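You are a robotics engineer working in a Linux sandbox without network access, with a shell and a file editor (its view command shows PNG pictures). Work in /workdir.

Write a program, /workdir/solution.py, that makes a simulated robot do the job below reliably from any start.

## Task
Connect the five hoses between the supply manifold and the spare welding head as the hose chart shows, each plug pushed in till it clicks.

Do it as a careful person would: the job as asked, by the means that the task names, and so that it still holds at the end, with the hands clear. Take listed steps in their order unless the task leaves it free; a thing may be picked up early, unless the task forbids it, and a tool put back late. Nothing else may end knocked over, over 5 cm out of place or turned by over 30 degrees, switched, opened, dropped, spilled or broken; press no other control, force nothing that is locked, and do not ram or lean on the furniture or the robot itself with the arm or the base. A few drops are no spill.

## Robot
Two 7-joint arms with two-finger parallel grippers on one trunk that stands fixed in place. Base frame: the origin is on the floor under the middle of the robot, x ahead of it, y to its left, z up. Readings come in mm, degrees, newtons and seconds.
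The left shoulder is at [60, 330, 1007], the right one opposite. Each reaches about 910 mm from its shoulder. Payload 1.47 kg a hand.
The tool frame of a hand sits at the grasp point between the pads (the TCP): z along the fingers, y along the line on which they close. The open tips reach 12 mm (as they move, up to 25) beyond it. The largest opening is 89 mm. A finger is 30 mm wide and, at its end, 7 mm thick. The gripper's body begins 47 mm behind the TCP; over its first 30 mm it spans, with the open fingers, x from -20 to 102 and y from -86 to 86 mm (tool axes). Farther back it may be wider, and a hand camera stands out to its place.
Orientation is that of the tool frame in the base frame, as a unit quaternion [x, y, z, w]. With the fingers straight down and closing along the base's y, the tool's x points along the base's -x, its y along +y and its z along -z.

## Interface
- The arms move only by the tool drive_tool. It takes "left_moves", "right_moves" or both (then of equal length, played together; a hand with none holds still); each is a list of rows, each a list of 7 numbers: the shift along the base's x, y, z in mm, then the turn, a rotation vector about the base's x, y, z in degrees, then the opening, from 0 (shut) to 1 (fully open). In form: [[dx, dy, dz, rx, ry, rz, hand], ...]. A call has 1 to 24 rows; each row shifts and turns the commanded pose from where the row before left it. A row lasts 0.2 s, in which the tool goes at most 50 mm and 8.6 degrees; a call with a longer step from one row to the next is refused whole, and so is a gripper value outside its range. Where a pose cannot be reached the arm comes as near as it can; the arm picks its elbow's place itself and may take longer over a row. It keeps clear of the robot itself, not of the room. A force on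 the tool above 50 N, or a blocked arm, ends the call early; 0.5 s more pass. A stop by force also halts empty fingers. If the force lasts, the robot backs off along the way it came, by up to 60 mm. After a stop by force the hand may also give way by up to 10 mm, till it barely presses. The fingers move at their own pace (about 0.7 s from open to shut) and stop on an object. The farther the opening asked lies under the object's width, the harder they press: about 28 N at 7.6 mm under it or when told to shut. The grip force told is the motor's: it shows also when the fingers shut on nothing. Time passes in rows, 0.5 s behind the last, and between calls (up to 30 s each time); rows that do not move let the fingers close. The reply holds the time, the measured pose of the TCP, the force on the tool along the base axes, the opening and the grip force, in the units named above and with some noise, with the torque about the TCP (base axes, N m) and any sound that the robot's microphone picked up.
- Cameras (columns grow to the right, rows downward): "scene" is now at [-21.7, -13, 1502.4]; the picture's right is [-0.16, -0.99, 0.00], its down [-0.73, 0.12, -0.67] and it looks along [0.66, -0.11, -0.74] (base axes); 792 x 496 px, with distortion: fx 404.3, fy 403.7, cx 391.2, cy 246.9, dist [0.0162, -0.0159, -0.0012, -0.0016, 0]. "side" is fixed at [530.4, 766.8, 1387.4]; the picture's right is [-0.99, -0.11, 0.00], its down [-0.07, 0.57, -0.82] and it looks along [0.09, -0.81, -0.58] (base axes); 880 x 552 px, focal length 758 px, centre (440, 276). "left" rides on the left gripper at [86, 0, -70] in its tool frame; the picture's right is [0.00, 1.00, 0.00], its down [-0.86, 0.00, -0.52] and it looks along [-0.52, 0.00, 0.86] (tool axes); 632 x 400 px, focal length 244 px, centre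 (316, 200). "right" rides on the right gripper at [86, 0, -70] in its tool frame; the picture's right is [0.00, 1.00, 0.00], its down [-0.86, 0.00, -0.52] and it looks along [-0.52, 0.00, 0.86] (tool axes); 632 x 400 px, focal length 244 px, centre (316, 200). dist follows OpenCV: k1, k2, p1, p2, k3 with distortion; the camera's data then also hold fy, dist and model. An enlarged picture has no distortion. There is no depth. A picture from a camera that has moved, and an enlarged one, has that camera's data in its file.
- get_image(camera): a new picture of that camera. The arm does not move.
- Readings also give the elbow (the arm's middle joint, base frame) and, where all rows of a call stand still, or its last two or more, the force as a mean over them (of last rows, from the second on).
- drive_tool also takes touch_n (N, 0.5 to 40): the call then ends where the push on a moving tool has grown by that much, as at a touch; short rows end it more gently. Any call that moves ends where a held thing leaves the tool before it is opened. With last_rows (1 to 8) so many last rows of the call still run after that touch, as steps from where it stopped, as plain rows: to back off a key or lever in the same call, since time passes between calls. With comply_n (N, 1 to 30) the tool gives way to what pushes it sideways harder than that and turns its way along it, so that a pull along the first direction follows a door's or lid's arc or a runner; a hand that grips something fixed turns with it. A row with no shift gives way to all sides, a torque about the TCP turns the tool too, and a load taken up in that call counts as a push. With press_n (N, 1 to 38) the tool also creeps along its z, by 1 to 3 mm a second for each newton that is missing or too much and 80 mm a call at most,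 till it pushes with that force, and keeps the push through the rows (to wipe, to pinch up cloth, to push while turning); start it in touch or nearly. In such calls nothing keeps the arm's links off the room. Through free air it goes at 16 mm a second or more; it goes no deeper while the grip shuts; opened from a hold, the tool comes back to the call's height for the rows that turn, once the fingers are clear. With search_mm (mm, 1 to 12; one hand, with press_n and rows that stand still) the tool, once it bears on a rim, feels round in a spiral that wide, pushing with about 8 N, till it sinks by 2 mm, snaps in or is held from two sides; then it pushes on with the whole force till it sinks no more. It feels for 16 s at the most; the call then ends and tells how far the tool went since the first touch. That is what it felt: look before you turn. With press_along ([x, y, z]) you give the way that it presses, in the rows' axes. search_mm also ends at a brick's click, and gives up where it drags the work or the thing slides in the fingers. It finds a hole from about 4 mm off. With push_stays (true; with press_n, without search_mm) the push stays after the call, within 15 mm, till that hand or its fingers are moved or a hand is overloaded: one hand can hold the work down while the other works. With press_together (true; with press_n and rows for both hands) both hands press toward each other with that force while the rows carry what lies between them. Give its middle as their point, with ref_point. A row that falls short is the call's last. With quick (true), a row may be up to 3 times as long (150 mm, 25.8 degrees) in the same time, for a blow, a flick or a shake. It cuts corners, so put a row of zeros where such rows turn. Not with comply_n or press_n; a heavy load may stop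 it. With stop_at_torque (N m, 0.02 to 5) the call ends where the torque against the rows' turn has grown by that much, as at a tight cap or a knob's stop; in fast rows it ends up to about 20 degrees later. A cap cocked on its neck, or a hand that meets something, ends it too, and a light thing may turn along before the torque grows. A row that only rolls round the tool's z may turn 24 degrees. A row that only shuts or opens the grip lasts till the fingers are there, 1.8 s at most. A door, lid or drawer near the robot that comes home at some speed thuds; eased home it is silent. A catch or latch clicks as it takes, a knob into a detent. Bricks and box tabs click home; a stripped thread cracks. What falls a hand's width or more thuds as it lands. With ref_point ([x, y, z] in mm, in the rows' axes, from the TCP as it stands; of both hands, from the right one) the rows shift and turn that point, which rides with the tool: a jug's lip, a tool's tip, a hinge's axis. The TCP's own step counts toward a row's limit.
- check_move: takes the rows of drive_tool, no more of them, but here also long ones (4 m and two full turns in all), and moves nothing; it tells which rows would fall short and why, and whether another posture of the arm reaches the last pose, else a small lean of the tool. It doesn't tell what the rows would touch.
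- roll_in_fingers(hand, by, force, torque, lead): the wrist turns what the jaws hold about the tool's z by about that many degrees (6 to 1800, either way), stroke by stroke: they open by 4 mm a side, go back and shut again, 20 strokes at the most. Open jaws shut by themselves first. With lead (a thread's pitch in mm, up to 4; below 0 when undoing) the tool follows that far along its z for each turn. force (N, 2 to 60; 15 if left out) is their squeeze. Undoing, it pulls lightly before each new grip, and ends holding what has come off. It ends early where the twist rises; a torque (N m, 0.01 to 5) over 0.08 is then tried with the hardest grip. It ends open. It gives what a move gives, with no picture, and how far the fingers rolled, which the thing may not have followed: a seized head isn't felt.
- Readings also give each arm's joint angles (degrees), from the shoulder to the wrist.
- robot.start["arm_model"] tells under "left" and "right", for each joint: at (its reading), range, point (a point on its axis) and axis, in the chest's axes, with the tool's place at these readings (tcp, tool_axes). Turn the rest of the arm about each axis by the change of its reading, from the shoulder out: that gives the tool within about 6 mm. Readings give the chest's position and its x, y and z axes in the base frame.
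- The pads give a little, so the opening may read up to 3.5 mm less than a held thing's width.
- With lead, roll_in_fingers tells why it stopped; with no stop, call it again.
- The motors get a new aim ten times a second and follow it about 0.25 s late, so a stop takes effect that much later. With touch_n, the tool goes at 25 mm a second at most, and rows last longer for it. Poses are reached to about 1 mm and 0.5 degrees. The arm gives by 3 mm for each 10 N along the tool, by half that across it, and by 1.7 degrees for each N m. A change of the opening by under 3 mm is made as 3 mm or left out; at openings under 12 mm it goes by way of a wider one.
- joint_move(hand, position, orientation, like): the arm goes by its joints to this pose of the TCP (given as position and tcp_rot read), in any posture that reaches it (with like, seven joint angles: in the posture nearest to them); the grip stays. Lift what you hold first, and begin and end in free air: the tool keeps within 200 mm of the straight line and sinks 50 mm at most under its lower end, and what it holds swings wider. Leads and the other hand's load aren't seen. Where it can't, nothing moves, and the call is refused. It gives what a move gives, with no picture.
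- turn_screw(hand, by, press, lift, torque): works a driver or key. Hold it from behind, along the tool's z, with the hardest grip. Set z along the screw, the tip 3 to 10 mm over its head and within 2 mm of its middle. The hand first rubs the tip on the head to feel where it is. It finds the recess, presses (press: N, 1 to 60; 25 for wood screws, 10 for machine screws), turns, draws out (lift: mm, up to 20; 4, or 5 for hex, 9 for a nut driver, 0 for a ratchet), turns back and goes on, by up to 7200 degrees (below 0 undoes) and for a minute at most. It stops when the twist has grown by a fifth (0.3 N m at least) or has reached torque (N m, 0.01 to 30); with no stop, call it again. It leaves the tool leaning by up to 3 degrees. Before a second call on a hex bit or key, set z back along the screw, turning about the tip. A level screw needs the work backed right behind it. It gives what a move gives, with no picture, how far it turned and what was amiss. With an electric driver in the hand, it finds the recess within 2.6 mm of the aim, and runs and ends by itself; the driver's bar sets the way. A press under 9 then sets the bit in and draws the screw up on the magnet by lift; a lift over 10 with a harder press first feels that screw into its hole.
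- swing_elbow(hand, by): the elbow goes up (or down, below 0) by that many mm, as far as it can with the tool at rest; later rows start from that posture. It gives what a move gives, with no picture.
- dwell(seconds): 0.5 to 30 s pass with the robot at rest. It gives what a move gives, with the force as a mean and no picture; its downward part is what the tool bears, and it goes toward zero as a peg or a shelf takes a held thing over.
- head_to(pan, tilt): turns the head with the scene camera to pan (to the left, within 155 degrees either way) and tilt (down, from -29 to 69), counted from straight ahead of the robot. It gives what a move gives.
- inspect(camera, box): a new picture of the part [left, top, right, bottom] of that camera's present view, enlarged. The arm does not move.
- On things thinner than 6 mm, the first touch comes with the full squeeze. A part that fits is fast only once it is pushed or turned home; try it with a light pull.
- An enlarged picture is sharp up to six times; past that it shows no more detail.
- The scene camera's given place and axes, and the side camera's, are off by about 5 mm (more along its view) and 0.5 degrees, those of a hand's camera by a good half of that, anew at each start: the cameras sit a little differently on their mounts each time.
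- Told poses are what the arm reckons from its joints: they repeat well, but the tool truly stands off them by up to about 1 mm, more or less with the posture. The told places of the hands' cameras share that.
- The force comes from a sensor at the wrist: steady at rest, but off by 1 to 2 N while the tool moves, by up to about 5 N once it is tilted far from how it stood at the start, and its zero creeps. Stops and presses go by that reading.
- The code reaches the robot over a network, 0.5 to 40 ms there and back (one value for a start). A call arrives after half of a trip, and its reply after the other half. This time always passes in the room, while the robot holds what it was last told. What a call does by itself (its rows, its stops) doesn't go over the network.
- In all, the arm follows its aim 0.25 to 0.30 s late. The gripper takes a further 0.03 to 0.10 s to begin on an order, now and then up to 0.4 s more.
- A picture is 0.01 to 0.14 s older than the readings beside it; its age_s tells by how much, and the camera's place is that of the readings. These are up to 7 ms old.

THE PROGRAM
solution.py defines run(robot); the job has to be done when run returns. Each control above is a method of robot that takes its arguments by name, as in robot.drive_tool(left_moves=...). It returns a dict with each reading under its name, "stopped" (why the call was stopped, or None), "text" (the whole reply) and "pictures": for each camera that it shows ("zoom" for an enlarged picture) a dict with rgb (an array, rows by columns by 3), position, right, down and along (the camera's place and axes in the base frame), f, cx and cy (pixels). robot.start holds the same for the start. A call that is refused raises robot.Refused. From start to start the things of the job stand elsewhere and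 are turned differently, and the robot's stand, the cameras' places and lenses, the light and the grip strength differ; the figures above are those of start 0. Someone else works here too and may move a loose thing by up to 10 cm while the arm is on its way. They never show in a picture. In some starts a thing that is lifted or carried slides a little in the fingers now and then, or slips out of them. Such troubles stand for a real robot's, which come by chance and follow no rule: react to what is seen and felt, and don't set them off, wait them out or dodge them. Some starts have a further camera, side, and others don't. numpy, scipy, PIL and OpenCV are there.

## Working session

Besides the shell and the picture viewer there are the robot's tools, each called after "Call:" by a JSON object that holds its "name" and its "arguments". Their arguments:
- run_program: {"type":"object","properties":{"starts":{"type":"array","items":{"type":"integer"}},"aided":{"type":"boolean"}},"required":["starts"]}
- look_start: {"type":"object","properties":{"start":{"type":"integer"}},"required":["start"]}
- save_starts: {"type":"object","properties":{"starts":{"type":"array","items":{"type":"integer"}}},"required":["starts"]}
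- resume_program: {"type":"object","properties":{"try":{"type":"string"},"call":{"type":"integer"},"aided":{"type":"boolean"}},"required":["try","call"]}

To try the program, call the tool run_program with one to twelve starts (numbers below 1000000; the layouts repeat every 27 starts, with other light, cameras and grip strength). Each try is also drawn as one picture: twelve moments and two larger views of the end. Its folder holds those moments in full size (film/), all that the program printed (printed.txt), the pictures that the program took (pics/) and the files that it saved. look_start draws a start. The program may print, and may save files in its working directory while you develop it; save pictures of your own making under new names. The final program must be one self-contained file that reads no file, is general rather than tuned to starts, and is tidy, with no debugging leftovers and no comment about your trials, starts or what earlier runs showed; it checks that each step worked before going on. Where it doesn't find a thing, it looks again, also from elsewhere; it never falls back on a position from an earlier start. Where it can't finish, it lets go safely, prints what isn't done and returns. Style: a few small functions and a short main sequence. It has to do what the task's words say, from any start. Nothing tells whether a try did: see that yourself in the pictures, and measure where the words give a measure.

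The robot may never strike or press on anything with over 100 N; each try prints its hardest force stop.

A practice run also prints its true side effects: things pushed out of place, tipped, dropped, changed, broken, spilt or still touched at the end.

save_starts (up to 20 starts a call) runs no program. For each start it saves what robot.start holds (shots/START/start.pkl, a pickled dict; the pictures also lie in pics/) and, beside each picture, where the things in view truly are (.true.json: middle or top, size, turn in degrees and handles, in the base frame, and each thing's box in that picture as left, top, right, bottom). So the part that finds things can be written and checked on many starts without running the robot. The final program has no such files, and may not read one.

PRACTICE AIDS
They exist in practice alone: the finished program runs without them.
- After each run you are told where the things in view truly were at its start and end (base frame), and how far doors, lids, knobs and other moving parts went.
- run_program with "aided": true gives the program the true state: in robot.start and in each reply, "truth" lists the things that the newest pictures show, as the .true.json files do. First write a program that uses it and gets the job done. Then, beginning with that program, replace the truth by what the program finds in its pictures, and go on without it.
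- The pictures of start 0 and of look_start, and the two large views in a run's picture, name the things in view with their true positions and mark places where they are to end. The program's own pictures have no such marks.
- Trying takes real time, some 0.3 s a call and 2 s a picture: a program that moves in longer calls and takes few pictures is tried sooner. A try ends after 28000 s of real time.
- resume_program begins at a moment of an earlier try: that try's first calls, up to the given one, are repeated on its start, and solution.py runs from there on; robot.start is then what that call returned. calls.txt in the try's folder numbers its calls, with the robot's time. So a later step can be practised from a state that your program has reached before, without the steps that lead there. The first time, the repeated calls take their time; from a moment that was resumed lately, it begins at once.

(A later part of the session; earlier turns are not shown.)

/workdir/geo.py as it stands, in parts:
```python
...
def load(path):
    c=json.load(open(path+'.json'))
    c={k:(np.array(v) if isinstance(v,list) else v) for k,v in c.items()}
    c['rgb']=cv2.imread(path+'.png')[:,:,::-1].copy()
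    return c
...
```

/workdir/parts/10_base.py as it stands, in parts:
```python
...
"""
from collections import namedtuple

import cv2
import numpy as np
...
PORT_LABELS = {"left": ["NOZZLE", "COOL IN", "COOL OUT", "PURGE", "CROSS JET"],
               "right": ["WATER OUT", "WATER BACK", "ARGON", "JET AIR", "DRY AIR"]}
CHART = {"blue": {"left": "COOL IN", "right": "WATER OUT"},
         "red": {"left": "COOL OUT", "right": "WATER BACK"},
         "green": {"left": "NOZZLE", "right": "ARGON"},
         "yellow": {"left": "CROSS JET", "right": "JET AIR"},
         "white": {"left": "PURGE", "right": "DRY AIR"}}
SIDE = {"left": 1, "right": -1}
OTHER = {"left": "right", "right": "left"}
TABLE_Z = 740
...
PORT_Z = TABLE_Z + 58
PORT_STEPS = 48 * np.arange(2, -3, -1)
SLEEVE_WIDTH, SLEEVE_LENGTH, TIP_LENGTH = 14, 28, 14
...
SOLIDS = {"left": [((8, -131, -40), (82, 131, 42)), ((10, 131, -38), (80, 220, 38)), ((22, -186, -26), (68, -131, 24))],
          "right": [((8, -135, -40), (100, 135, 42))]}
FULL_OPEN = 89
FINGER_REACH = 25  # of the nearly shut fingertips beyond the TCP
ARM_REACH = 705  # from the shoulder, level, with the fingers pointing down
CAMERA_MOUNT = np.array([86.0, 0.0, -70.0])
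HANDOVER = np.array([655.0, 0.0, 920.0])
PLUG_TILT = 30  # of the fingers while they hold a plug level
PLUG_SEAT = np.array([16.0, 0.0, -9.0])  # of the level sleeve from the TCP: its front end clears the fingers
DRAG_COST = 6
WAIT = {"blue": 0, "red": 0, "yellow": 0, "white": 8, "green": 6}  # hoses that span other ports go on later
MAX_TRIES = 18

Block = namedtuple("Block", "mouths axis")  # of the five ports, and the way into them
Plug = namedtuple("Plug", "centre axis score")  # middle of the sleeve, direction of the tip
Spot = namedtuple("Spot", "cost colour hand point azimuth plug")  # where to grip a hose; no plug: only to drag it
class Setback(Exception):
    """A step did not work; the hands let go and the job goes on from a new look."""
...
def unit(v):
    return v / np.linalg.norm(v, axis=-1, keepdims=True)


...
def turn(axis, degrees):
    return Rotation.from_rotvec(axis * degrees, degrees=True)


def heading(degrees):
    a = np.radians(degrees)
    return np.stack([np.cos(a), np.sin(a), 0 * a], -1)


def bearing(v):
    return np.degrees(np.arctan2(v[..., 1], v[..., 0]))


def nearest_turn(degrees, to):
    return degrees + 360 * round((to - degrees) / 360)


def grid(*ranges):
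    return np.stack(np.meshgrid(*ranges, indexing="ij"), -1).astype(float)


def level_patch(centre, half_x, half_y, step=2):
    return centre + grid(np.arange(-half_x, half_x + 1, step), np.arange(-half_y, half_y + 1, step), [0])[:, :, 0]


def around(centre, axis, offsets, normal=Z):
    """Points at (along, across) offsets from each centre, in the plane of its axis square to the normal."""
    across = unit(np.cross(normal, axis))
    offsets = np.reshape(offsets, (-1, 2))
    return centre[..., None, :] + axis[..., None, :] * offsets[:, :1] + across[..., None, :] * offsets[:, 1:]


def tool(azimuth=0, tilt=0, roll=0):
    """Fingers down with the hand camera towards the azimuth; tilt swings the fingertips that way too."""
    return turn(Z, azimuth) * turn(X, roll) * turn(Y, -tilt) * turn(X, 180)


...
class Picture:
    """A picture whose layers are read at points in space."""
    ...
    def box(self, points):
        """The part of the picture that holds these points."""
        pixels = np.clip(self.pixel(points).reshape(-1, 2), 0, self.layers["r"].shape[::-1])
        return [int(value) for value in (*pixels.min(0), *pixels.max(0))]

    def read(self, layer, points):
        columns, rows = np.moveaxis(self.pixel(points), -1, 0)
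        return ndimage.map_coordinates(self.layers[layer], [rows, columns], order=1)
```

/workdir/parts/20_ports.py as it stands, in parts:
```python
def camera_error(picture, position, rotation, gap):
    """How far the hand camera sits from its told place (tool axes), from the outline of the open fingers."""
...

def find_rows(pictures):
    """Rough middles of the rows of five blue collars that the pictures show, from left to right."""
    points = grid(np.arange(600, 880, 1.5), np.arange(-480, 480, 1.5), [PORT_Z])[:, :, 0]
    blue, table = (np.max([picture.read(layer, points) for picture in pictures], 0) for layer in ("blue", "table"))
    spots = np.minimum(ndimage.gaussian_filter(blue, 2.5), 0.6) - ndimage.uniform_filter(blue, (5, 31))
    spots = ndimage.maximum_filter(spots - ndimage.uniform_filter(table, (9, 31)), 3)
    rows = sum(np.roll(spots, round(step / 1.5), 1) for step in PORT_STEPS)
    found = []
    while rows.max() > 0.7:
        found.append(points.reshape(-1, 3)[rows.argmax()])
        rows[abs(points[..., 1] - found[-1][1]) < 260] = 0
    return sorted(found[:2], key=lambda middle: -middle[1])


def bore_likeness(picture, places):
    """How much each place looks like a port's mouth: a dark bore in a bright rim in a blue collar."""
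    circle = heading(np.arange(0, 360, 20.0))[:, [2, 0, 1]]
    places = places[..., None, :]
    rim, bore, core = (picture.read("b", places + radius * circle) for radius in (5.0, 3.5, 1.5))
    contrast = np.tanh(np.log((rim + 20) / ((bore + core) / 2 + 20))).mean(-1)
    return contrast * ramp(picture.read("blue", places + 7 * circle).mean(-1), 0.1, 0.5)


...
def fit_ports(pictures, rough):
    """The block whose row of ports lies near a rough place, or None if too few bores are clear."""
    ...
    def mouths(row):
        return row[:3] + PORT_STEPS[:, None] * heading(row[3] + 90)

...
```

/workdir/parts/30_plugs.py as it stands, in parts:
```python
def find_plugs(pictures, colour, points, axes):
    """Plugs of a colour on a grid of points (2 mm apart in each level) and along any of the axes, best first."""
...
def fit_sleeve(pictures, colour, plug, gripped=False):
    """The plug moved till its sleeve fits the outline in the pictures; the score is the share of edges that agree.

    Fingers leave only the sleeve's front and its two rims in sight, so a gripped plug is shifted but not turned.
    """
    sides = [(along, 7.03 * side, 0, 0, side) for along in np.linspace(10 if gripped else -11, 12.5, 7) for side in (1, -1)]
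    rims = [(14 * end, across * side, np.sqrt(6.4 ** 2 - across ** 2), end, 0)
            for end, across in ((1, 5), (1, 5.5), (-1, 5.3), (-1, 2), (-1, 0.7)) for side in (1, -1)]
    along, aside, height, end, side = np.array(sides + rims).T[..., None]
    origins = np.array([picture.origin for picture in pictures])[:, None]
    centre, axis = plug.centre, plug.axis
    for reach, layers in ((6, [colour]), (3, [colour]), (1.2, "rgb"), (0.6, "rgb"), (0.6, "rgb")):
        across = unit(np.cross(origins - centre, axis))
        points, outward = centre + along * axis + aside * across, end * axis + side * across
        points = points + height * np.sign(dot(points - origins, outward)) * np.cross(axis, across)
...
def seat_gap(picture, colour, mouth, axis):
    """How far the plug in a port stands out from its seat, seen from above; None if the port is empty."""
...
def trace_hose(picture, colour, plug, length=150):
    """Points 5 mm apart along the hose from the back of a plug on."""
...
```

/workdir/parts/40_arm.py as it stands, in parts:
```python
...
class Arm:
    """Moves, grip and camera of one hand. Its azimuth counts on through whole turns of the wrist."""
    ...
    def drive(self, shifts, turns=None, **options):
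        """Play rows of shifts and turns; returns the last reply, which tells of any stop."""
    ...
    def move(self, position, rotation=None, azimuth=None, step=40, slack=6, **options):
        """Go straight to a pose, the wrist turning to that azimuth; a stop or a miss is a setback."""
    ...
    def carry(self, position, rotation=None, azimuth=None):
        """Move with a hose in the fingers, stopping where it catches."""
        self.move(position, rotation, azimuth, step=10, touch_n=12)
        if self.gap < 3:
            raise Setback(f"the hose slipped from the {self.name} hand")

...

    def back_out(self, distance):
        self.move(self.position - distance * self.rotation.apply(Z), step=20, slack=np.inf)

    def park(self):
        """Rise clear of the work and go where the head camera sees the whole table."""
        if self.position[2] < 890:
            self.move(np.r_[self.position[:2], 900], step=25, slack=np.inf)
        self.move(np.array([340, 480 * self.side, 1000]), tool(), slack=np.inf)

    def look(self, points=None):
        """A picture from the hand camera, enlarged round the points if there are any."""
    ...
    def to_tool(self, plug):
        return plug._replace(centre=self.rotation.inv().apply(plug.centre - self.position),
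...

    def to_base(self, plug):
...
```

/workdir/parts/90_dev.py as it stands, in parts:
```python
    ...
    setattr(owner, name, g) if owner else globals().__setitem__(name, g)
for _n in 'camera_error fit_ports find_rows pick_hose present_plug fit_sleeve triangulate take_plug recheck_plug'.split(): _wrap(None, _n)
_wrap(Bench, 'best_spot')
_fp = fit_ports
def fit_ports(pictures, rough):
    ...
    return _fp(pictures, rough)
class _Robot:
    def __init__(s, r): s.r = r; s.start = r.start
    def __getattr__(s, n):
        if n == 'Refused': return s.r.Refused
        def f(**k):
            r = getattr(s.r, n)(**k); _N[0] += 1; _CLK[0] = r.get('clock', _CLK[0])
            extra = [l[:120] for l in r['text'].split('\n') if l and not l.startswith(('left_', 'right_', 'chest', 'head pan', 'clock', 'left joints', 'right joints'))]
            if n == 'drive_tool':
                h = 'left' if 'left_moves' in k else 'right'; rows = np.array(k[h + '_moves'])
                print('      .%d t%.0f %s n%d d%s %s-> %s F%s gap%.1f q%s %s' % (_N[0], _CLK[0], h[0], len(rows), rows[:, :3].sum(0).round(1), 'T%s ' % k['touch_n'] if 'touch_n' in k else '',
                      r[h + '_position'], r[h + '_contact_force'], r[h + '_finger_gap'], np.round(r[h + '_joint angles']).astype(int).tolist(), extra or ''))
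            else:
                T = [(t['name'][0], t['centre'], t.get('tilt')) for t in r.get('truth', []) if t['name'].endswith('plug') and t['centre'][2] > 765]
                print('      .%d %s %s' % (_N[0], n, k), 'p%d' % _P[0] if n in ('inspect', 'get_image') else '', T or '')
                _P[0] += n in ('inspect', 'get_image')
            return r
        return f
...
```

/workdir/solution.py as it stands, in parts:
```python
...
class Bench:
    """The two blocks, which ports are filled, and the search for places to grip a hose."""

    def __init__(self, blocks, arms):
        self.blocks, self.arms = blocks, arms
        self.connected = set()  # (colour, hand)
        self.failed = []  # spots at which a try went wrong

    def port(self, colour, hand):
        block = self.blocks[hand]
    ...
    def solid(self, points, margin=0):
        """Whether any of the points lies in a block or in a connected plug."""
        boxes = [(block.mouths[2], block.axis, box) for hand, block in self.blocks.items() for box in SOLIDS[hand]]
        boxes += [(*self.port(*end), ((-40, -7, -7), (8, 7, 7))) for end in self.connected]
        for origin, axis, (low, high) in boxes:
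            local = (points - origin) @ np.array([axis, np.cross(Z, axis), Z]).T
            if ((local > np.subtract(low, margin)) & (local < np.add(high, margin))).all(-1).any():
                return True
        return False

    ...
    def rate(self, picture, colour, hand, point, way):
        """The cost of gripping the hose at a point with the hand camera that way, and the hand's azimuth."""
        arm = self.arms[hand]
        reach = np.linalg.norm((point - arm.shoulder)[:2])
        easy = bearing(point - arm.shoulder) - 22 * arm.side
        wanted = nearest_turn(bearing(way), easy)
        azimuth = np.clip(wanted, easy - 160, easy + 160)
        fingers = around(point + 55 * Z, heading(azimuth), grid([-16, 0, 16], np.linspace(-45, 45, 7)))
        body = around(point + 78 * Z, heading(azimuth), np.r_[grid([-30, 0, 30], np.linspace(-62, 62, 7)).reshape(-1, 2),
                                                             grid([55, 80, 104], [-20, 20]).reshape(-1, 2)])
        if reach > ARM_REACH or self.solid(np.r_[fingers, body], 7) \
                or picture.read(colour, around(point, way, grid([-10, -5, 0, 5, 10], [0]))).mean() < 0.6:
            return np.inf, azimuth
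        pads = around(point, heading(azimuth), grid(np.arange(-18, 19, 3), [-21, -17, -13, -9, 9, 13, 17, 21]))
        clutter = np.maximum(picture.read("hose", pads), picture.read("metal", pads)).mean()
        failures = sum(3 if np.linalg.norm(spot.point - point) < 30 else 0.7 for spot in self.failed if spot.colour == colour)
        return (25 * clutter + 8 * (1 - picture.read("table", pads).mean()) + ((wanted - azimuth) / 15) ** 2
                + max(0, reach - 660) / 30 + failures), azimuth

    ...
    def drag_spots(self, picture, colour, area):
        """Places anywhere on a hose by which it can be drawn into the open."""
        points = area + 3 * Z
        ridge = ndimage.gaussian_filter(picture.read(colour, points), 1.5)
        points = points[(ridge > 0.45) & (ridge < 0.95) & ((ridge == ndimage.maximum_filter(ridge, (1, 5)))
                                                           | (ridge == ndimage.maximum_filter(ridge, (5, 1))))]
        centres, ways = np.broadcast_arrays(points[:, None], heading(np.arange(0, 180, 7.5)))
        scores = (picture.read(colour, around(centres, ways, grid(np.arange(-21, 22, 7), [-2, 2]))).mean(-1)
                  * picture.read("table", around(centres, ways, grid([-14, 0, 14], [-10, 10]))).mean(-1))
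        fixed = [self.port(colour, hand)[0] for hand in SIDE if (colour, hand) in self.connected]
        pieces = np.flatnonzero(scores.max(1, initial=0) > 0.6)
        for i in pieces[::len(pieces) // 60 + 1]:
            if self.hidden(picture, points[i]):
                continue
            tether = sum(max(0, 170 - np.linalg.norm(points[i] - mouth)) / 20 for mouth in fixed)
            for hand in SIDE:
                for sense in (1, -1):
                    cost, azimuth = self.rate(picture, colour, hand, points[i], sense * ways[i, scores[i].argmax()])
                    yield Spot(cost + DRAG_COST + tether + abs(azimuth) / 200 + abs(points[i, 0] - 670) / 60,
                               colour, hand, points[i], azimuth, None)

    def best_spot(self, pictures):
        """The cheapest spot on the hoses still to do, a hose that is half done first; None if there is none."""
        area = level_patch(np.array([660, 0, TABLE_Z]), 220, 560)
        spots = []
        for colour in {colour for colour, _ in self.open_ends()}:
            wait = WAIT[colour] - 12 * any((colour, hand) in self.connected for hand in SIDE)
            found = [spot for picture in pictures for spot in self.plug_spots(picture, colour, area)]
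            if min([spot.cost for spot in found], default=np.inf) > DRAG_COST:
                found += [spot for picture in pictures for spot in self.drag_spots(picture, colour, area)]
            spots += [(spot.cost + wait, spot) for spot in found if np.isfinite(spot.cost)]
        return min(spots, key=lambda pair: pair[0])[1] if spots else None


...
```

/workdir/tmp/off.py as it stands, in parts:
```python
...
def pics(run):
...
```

View /workdir/tmp/a.png

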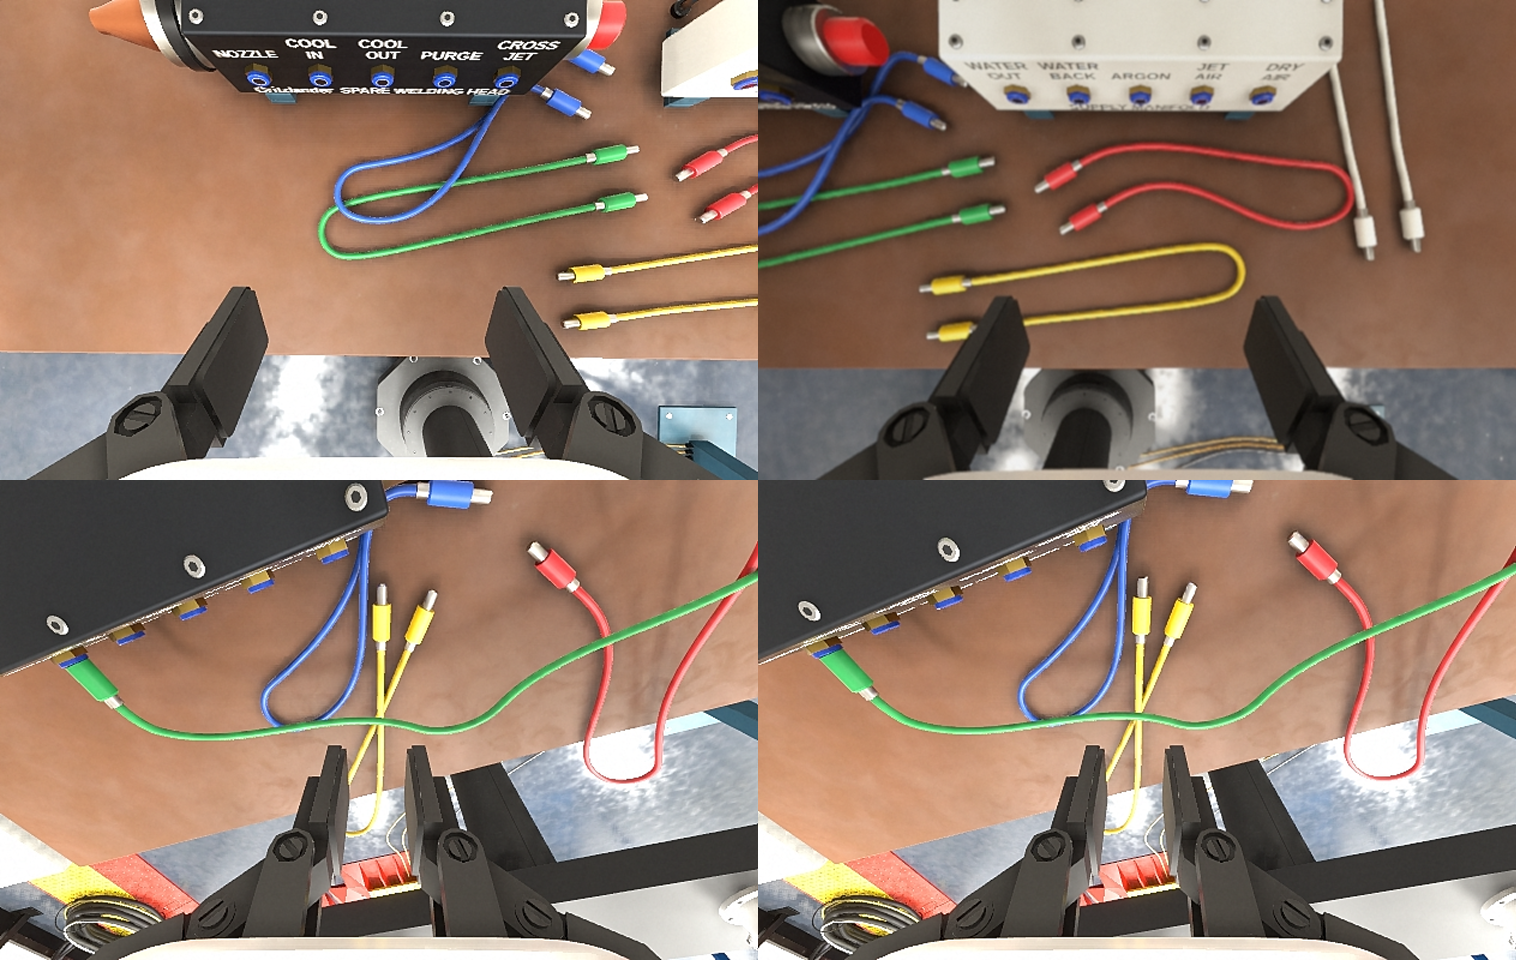

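```bash
cd /workdir && python3 - <<'E'
p='parts/10_base.py'; s=open(p).read()
s=s.replace('''WAIT = {"blue": 0, "red": 0, "yellow": 0, "white": 8, "green": 6}  # hoses that span other ports go on later
MAX_TRIES = 18''','''WAIT = {"blue": 0, "red": 0, "yellow": 0, "white": 10, "green": 20}  # hoses that span other ports go on later
MAX_TRIES = 22''')
s=s.replace('''FINGER_REACH = 25''','''HOSE_OPEN, PLUG_OPEN = 24, 34
FINGER_REACH = 25''')
open(p,'w').write(s)

p='parts/20_ports.py'; s=open(p).read()
a=s.index('def find_rows'); b=s.index('def bore_likeness')
s=s[:a]+'''def find_row(pictures, side):
    """The rough middle of a row of five blue collars on one side of the table, or None."""
    points = grid(np.arange(600, 880, 1.5), side * np.arange(-130, 480, 1.5), [PORT_Z])[:, :, 0]
    blue, table = (np.max([picture.read(layer, points) for picture in pictures], 0) for layer in ("blue", "table"))
    spots = np.minimum(ndimage.gaussian_filter(blue, 2.5), 0.6) - ndimage.uniform_filter(blue, (5, 31))
    spots = ndimage.maximum_filter(spots - ndimage.uniform_filter(table, (9, 31)), 3)
    rows = sum(np.roll(spots, round(step / 1.5), 1) for step in PORT_STEPS) * (side * points[..., 1] > 0)
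    return points.reshape(-1, 3)[rows.argmax()] if rows.max() > 0.7 else None


'''+s[b:]
open(p,'w').write(s)

p='parts/30_plugs.py'; s=open(p).read()
s=s.replace("rims = [(14 * end,","rims = [(13.85 * end,")
open(p,'w').write(s)

p='parts/40_arm.py'; s=open(p).read()
s=s.replace("step=10, touch_n=12","step=10, touch_n=7")
open(p,'w').write(s)
E
cat > parts/50_cell.py <<'E'


# ---------------------------------------------------------------- the table and where to grip

class Bench:
    """The two blocks, which ports are filled, and the search for places to grip a hose."""

    def __init__(self, blocks, arms):
        self.blocks, self.arms = blocks, arms
        self.filled = set()  # (colour, hand) of the ports that have their plug in them
        self.tried = []  # spots that have not led to a connection

    def port(self, colour, hand):
        block = self.blocks[hand]
        return block.mouths[PORT_LABELS[hand].index(CHART[colour][hand])], block.axis

    def open_ends(self):
        return [(colour, hand) for colour in CHART for hand in SIDE if (colour, hand) not in self.filled]

    def solid(self, points, margin=0):
        """Whether any of the points lies in a block or in a connected plug."""
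        boxes = [(block.mouths[2], block.axis, box) for hand, block in self.blocks.items() for box in SOLIDS[hand]]
        boxes += [(*self.port(*end), ((-40, -7, -7), (8, 7, 7))) for end in self.filled]
        for origin, axis, (low, high) in boxes:
            local = (points - origin) @ np.array([axis, np.cross(Z, axis), Z]).T
            if ((local > np.subtract(low, margin)) & (local < np.add(high, margin))).all(-1).any():
                return True
        return False

    def hidden(self, picture, point):
        return self.solid(point + np.arange(0, 200, 3)[:, None] * unit(picture.origin - point), 2)

    def rate(self, picture, colour, hand, point, way):
        """The cost of gripping the hose at a point with the hand camera that way, and the hand's azimuth."""
        arm = self.arms[hand]
        reach = np.linalg.norm((point - arm.shoulder)[:2])
        easy = bearing(point - arm.shoulder) - 22 * arm.side
        wanted = nearest_turn(bearing(way), easy)
        azimuth = np.clip(wanted, easy - 160, easy + 160)
        fingers = around(point + 55 * Z, heading(azimuth), grid([-16, 0, 16], np.linspace(-45, 45, 7)))
        body = around(point + 78 * Z, heading(azimuth), np.r_[grid([-30, 0, 30], np.linspace(-62, 62, 7)).reshape(-1, 2),
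                                                             grid([55, 80, 104], [-20, 20]).reshape(-1, 2)])
        if reach > ARM_REACH or self.solid(np.r_[fingers, body], 7) \
                or picture.read(colour, around(point, way, grid([-10, -5, 0, 5, 10], [0]))).mean() < 0.6:
            return np.inf, azimuth
        pads = around(point, heading(azimuth), grid(np.arange(-21, 22, 3), [-21, -17, -13, -9, 9, 13, 17, 21]))
        clutter = np.maximum(picture.read("hose", pads), picture.read("metal", pads)).mean()
        repeats = sum(3 if np.linalg.norm(spot.point - point) < 30 else 0.7 for spot in self.tried if spot.colour == colour)
        return (30 * clutter + 8 * (1 - picture.read("table", pads).mean()) + ((wanted - azimuth) / 15) ** 2
                + max(0, reach - 660) / 30 + repeats), azimuth

    def plug_spots(self, picture, colour, area):
        """Places a little behind a loose plug. A hand whose partner has no port for the plug can only drag it."""
        for plug in find_plugs([picture], colour, area + 7 * Z, heading(np.arange(0, 360, 7.5))):
            if self.hidden(picture, plug.centre):
                continue
            path = trace_hose(picture, colour, plug)
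            path += (path - picture.origin) * 4 / (picture.origin[2] - path[0, 2])
            unseen = np.cumsum(1 - picture.read(colour, path))
            for i in range(10, 25):
                way = unit(path[i - 3] - path[i + 3])
                bend = np.degrees(np.arccos(np.clip(way @ plug.axis, -1, 1)))
                shape = ((5 * i - 70) / 35) ** 2 + (bend / 30) ** 2 + 0.5 * (unseen[i] - unseen[1]) + 10 * max(0, 1 - plug.score)
                for hand in SIDE:
                    cost, azimuth = self.rate(picture, colour, hand, path[i], way)
                    if (colour, OTHER[hand]) in self.filled:
                        yield Spot(cost + shape + self.drag_cost(colour) - 1, colour, hand, path[i], azimuth, None)
                    else:
                        yield Spot(cost + shape, colour, hand, path[i], azimuth, plug)

    def drag_cost(self, colour):
        return DRAG_COST + 2 * sum(spot.colour == colour and spot.plug is None for spot in self.tried)

    def drag_spots(self, picture, colour, area):
        """Places anywhere on a hose by which it can be drawn into the open."""
        points = area + 3 * Z
        ridge = ndimage.gaussian_filter(picture.read(colour, points), 1.5)
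        points = points[(ridge > 0.45) & (ridge < 0.95) & ((ridge == ndimage.maximum_filter(ridge, (1, 5)))
                                                           | (ridge == ndimage.maximum_filter(ridge, (5, 1))))]
        centres, ways = np.broadcast_arrays(points[:, None], heading(np.arange(0, 180, 7.5)))
        scores = (picture.read(colour, around(centres, ways, grid(np.arange(-21, 22, 7), [-2, 2]))).mean(-1)
                  * picture.read("table", around(centres, ways, grid([-14, 0, 14], [-10, 10]))).mean(-1))
        fixed = [self.port(colour, hand)[0] for hand in SIDE if (colour, hand) in self.filled]
        pieces = np.flatnonzero(scores.max(1, initial=0) > 0.6)
        for i in pieces[::len(pieces) // 60 + 1]:
            if self.hidden(picture, points[i]):
                continue
            extra = self.drag_cost(colour) + abs(points[i, 0] - 670) / 60 \
                + sum(max(0, 170 - np.linalg.norm(points[i] - mouth)) / 20 for mouth in fixed)
            for hand in SIDE:
                for sense in (1, -1):
                    cost, azimuth = self.rate(picture, colour, hand, points[i], sense * ways[i, scores[i].argmax()])
                    yield Spot(cost + extra + abs(azimuth) / 200, colour, hand, points[i], azimuth, None)

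    def spots(self, pictures, colour, area):
        found = [spot for picture in pictures for spot in self.plug_spots(picture, colour, area)]
        if min([spot.cost for spot in found], default=np.inf) > DRAG_COST:
            found += [spot for picture in pictures for spot in self.drag_spots(picture, colour, area)]
        return [spot for spot in found if np.isfinite(spot.cost)]

    def best_spot(self, pictures):
        """The cheapest spot on the hoses still to do, a hose that is half done first; None if there is none."""
        area = level_patch(np.array([660, 0, TABLE_Z]), 220, 560)
        colours = [colour for colour, _ in self.open_ends()]
        spots = [spot for colour in dict.fromkeys(colours) for spot in self.spots(pictures, colour, area)]
        return min(spots, key=lambda spot: spot.cost + WAIT[spot.colour] + 6 * colours.count(spot.colour), default=None)
E
cat > parts/60_steps.py <<'E'


# ---------------------------------------------------------------- steps

def scene_pictures(robot, boxes, shifts):
    return [Picture(robot.inspect(camera="scene", box=box)["pictures"]["zoom"], shift) for box, shift in zip(boxes, shifts)]


def look_down(arm, camera, points=None):
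    """Put the hand camera at a place, looking straight down, and take a picture."""
    rotation = tool(0, PLUG_TILT)
    arm.move(camera - rotation.apply(CAMERA_MOUNT), rotation, slack=np.inf)
    return arm.look(points)


def measure_block(arm, scene):
    """Calibrate the hand camera on the fingers and find the ports on this hand's side; None if they are not seen."""
    rough = find_row(scene, arm.side)
    for x, y in ((600, 200), (640, 280), (560, 120)):
        picture = look_down(arm, np.array([x, y * arm.side, PORT_Z + 230]))
        arm.camera_error = camera_error(picture, arm.position, arm.rotation, arm.gap)
        rough = find_row([picture], arm.side) if rough is None else rough
        if rough is None:
            continue
        pictures = [look_down(arm, rough + [-105, aside, 175], level_patch(rough, 40, 125, 5)) for aside in (-50, 50)]
        block, rough = fit_ports(pictures, rough), None
        if block is not None:
            return block
    return None


def pick_hose(bench, spot):
    """Look at the spot from above, grip the hose there and lift it; returns the spot as it was seen."""
    arm = bench.arms[spot.hand]
    arm.opening = FULL_OPEN
    picture = look_down(arm, spot.point + 240 * Z)
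    near = [seen for seen in bench.spots([picture], spot.colour, level_patch(np.r_[spot.point[:2], TABLE_Z], 180, 220))
            if seen.hand == spot.hand and seen.cost < spot.cost + 6]
    if not near:
        raise Setback(f"no place to grip the {spot.colour} hose where it was seen")
    spot = min(near, key=lambda seen: seen.cost + np.linalg.norm(seen.point - spot.point) / 50)
    bench.tried[-1] = spot
    touch = np.r_[spot.point[:2], TABLE_Z + FINGER_REACH]
    arm.opening = HOSE_OPEN
    arm.move(touch + 125 * Z, tool(spot.azimuth), spot.azimuth)
    arm.move(touch + 50 * Z, step=20)
    way = touch + 4 * Z - arm.position
    arm.drive(np.r_[np.tile(way / 12, (12, 1)), np.tile(-0.7 * Z, (12, 1))], touch_n=4)
    if arm.position[2] > touch[2] + 8:
        raise Setback(f"something is in the way of the {spot.colour} hose")
    arm.grip(0)
    if not 3.5 < arm.gap < 8:
        raise Setback(f"the fingers closed to {arm.gap} mm instead of on the {spot.colour} hose")
    return spot


def drag_hose(arm, spot):
    """Draw the hose away from the blocks and towards the middle of the table."""
    y = spot.point[1]
    target = np.array([570, y - np.sign(y) * np.clip(abs(y), 90, 200), TABLE_Z + 55])
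    arm.carry(arm.position + 20 * Z)
    arm.carry(target)


def present_plug(holder, spot):
    """Hold the plug level at the handover place, the hand rolled out of the way and pitched against the droop."""
    plug = holder.to_tool(spot.plug)
    length = np.linalg.norm(plug.centre[:2])
    droop = 0.43 * (length - 57) + np.clip(-holder.side * bearing(plug.axis), 0, 35)
    rotation = turn(Y, -droop) * tool(roll=-85 * holder.side)
    grip = HANDOVER - turn(Y, -0.45 * droop).apply(length * X)
    holder.carry(holder.position + 25 * Z)
    holder.carry(np.array([min(holder.position[0], 590), 0.7 * holder.position[1], 860]))
    holder.carry(grip - rotation.apply((FINGER_REACH - 3) * Z), rotation)


def find_held_plug(taker, holder, colour):
    """Find the plug that the other hand holds up, from two places above it; that hand levels it if need be."""
    space = HANDOVER + grid(np.arange(-50, 41, 2), np.arange(-80, 81, 2), np.arange(-90, 41, 3))
    axes = Rotation.from_euler("yz", grid(np.arange(-15, 61, 15), np.arange(-60, 61, 7.5)).reshape(-1, 2), degrees=True).apply(X)
    for _ in range(3):
        pictures = [look_down(taker, HANDOVER + [-10, aside * taker.side, 195], level_patch(HANDOVER, 70, 100, 10))
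                    for aside in (0, 120)]
        plugs = [fit_sleeve(pictures, colour, plug) for plug in find_plugs(pictures, colour, space, axes)[:3]]
        plug = max(plugs, key=lambda plug: plug.score, default=None)
        if plug is None or plug.score < 0.55:
            raise Setback(f"the {colour} plug is not seen in the air")
        if plug.axis[0] > 0.9 and np.linalg.norm(plug.centre - HANDOVER) < 55:
            return plug
        levelling = Rotation.align_vectors([X], [plug.axis])[0]
        holder.carry(HANDOVER + levelling.apply(holder.position - plug.centre), levelling * holder.rotation)
    raise Setback(f"the {colour} plug does not hang level")


def take_plug(taker, holder, colour):
    """Take the plug by its sleeve and free the other hand; returns the plug in the tool's axes."""
    taker.opening = PLUG_OPEN
    plug = find_held_plug(taker, holder, colour)
    aim = turn(Z, bearing(plug.axis)) * turn(Y, -np.degrees(np.arcsin(plug.axis[2])))
    rotation = aim * tool(0, PLUG_TILT, -10 * taker.side)
    position = plug.centre - (rotation * tool(0, PLUG_TILT).inv()).apply(PLUG_SEAT)
    taker.move(position - 50 * rotation.apply(Z), rotation, step=25)
    taker.move(position, rotation, step=8, slack=3)
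    taker.grip(0)
    if not 11 < taker.gap < 16:
        gap = taker.gap
        taker.release()
        raise Setback(f"the fingers closed to {gap} mm instead of on the {colour} plug")
    plug = taker.to_tool(plug)
    holder.release()
    holder.park()
    return Plug(plug.centre * [1, 0, 1], unit(plug.axis * [1, 0, 1]), plug.score)


def recheck_plug(arm, colour, held):
    """Where the plug sits in the fingers now, in the tool's axes."""
    was = arm.to_base(held)
    seen = fit_sleeve([arm.look(level_patch(was.centre, 26, 26))], colour, was, gripped=True)
    if seen.score < 0.5 or arm.gap < 11:
        raise Setback(f"the {colour} plug is not seen in the fingers")
    return arm.to_tool(seen)


def enter_port(arm, colour, held, mouth, axis):
    """Carry the plug to its port and feel its tip in."""
    level = tool(bearing(axis), PLUG_TILT)
    rotation = Rotation.align_vectors([axis], [level.apply(held.axis)])[0] * level

    def position(depth):
        return mouth + (depth - SLEEVE_LENGTH / 2 - TIP_LENGTH) * axis - rotation.apply(held.centre)

    arm.carry(position(-20) + 70 * Z, rotation)
    arm.carry(position(-20))
    for _ in range(3):
        held = recheck_plug(arm, colour, held)
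        arm.move(position(-6), rotation, step=5)
        arm.move(position(-1.5), rotation, step=2)
        arm.drive(np.zeros((2, 3)), press_n=12, search_mm=5, press_along=axis.tolist())
        offset = arm.position - position(0)
        if offset @ axis > 4 and np.linalg.norm(np.cross(offset, axis)) < 7:
            return
        arm.move(arm.position - 20 * axis, step=5)
    raise Setback(f"the {colour} plug does not find its port")


def push_home(arm, axis):
    """Push the plug on and tell whether it clicked. The push leans upwards since the wrist bends down under it."""
    return "snap" in arm.drive(np.zeros((12, 3)), press_n=30, press_along=unit(axis + 0.3 * Z).tolist())["text"]


def seat_plugs(bench, arm, colours):
    """Look at these ports from above, note which are filled, and push in the plugs that stand out."""
    block = bench.blocks[arm.name]
    for last_look in (False, False, True):
        arm.opening = FULL_OPEN
        picture = look_down(arm, block.mouths[2] - 30 * block.axis + 200 * Z, level_patch(block.mouths[2] - 20 * X, 35, 115, 5))
        gaps = {colour: seat_gap(picture, colour, *bench.port(colour, arm.name)) for colour in colours}
        bench.filled -= {(colour, arm.name) for colour in colours}
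        bench.filled |= {(colour, arm.name) for colour in colours if gaps[colour] is not None}
        loose = [colour for colour in colours if (gaps[colour] or 0) > (2.7 if last_look else 1.5)]
        if last_look or not loose:
            arm.park()
            return loose
        for colour in loose:
            mouth, axis = bench.port(colour, arm.name)
            rotation = tool(bearing(axis), PLUG_TILT)
            ferrule = mouth - (gaps[colour] + SLEEVE_LENGTH / 2 + 24) * axis - turn(Z, bearing(axis)).apply(PLUG_SEAT)
            arm.opening = 28
            arm.move(ferrule - 50 * rotation.apply(Z), rotation, step=25)
            arm.move(ferrule, step=8)
            arm.grip(0)
            if arm.gap > 7:
                push_home(arm, axis)
            arm.release()


def let_go(arm):
    """Lay down what the hand holds, clear of the blocks, and park it."""
    if arm.opening == 0 and arm.gap > 3 and arm.position[2] > TABLE_Z + 60:
        place = np.array([min(arm.position[0], 640), arm.position[1], TABLE_Z + 50])
        with suppress(Setback):
            arm.carry(np.r_[place[:2], arm.position[2]], tool(arm.azimuth), arm.azimuth)
            arm.carry(place)
    with suppress(Setback):
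        if arm.opening == 0:
            arm.release()
        arm.park()


def connect_end(bench, spot):
    holder, taker = bench.arms[spot.hand], bench.arms[OTHER[spot.hand]]
    colour = spot.colour
    spot = pick_hose(bench, spot)
    if spot.plug is None:
        drag_hose(holder, spot)
        let_go(holder)
        return
    present_plug(holder, spot)
    held = take_plug(taker, holder, colour)
    mouth, axis = bench.port(colour, taker.name)
    enter_port(taker, colour, held, mouth, axis)
    clicked = push_home(taker, axis)
    bench.filled.add((colour, taker.name))
    bench.tried = [earlier for earlier in bench.tried if earlier.colour != colour]
    taker.release()
    if clicked:
        taker.park()
    else:
        seat_plugs(bench, taker, [colour])


def run(robot):
    arms = {hand: Arm(robot, hand) for hand in SIDE}
    for arm in arms.values():
        arm.park()
    robot.head_to(pan=0, tilt=50)
    scene = Picture(robot.get_image(camera="scene")["pictures"]["scene"])
    boxes = [scene.box(level_patch(np.array([660, 260 * side, TABLE_Z]), 220, 320, 20)) for side in SIDE.values()]
    pictures = scene_pictures(robot, boxes, [0, 0])
    blocks, shifts = {}, []
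    for hand, arm in arms.items():
        blocks[hand] = measure_block(arm, pictures)
        arm.park()
        if blocks[hand] is None:
            print(f"not done: no hose is connected, since the ports on the {hand} are not seen")
            return
        seen = fit_ports(pictures, blocks[hand].mouths[2])
        shifts.append(0 if seen is None else blocks[hand].mouths[2] - seen.mouths[2])
    bench = Bench(blocks, arms)
    for _ in range(MAX_TRIES):
        try:
            spot = bench.best_spot(scene_pictures(robot, boxes, shifts)) if bench.open_ends() else None
            if spot is not None:
                bench.tried.append(spot)
                connect_end(bench, spot)
            elif not any([seat_plugs(bench, arm, CHART) for arm in arms.values()]) and not bench.open_ends():
                print("all five hoses are connected")
                return
        except (Setback, robot.Refused) as setback:
            print("setback:", setback)
            for arm in sorted(arms.values(), key=lambda arm: arm.opening == 0):
                let_go(arm)
    for colour, hand in bench.open_ends():
        print(f"not done: {colour} hose to {CHART[colour][hand]}")
E
python3 - <<'E'
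p='/workdir/parts/40_arm.py'; s=open(p).read()
s=s.replace('''    def back_out(self, distance):
        self.move(self.position - distance * self.rotation.apply(Z), step=20, slack=np.inf)
''','''    def release(self):
        self.grip(HOSE_OPEN + 2)
        self.move(self.position - 80 * self.rotation.apply(Z), step=20, slack=np.inf)
''')
open(p,'w').write(s)
p='/workdir/parts/10_base.py'; s=open(p).read()
s=s.replace("from collections import namedtuple\n","from collections import namedtuple\nfrom contextlib import suppress\n")
open(p,'w').write(s)
p='/workdir/parts/90_dev.py'; s=open(p).read()
s=s.replace("'camera_error fit_ports find_rows pick_hose present_plug fit_sleeve triangulate take_plug recheck_plug'","'camera_error fit_ports find_row pick_hose fit_sleeve take_plug recheck_plug push_home seat_gap'")
a=s.index('_fp = fit_ports'); b=s.index('class _Robot')
s=s[:a]+s[b:]
s=s.replace("""'T%s ' % k['touch_n'] if 'touch_n' in k else '',""","""'T%s ' % k['touch_n'] if 'touch_n' in k else 'P%s ' % k['press_n'] if 'press_n' in k else '',""")
s=s.replace("l[:120]","l[:90].replace('the force on the tool changed by as much as was asked','TOUCH')")
open(p,'w').write(s)
E
cd /workdir; ./build.sh
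cat > tmp/f.py <<'E'
from off import *
import time
np.set_printoptions(precision=1,suppress=True,linewidth=200)
class A:
    def __init__(s,h): s.name=h;s.side=SIDE[h];s.shoulder=np.array([60,330*s.side,1007])
blocks={'left':Block(np.array([725.5,220,798])+PORT_STEPS[:,None]*Y,X),'right':Block(np.array([725.5,-160,798])+PORT_STEPS[:,None]*Y,X)}
for s in (2,3,4,7,8,14,17,19):
    P=pics(f'012_start{s}')
    Zs=[Picture(load(p)) for p in P[1:3]]
    print(s,[find_row(Zs,k) for k in (1,-1)],[find_row([Picture(load(P[i]))],k) for i,k in ((3,1),(6,-1))])
    sh=[blocks[h].mouths[2]-fit_ports(Zs,blocks[h].mouths[2]).mouths[2] for h in SIDE];print('  ',sh)
    Zs=[Picture(load(p),k) for p,k in zip(P[1:3],sh)]
    b=Bench(blocks,{h:A(h) for h in SIDE})
    area = level_patch(np.array([660, 0, TABLE_Z]), 220, 560)
    t=time.time()
    for c in CHART:
        F=[f for z in Zs for f in find_plugs([z],c,area+7*Z,heading(np.arange(0,360,7.5))) if not b.hidden(z,f.centre)]
        S=b.spots(Zs,c,area);m=min(S,key=lambda x:x.cost)
        print('   ',c,[(int(f.centre[0]),int(f.centre[1]),round(float(f.score),2)) for f in F],'%.1f'%m.cost,m.hand,m.point,'drag' if m.plug is None else '')
E
python3 tmp/f.py
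```

```text
776 solution.py
2 [array([706.5, 213.5, 798. ]), array([ 715.5, -164. ,  798. ])] [array([718.5, 224. , 798. ]), array([ 724.5, -161. ,  798. ])]
   [array([17.9,  5.5, -8. ]), array([19.5,  5.7, -8.5])]
    blue [(742, 16, 1.05), (786, 22, 1.05), (742, 16, 1.05), (788, 22, 0.98)] 6.6 left [650. 198. 743.] drag
    red [(594, 18, 1.05), (640, 10, 1.05), (596, 18, 1.05), (642, 12, 1.05)] 0.0 right [629.  -78.9 743. ] Traceback (most recent call last):
  File "/workdir/tmp/f.py", line 18, in <module>
    S=b.spots(Zs,c,area);m=min(S,key=lambda x:x.cost)
                           ~~~^^^^^^^^^^^^^^^^^^^^^^^
ValueError: min() iterable argument is empty
```

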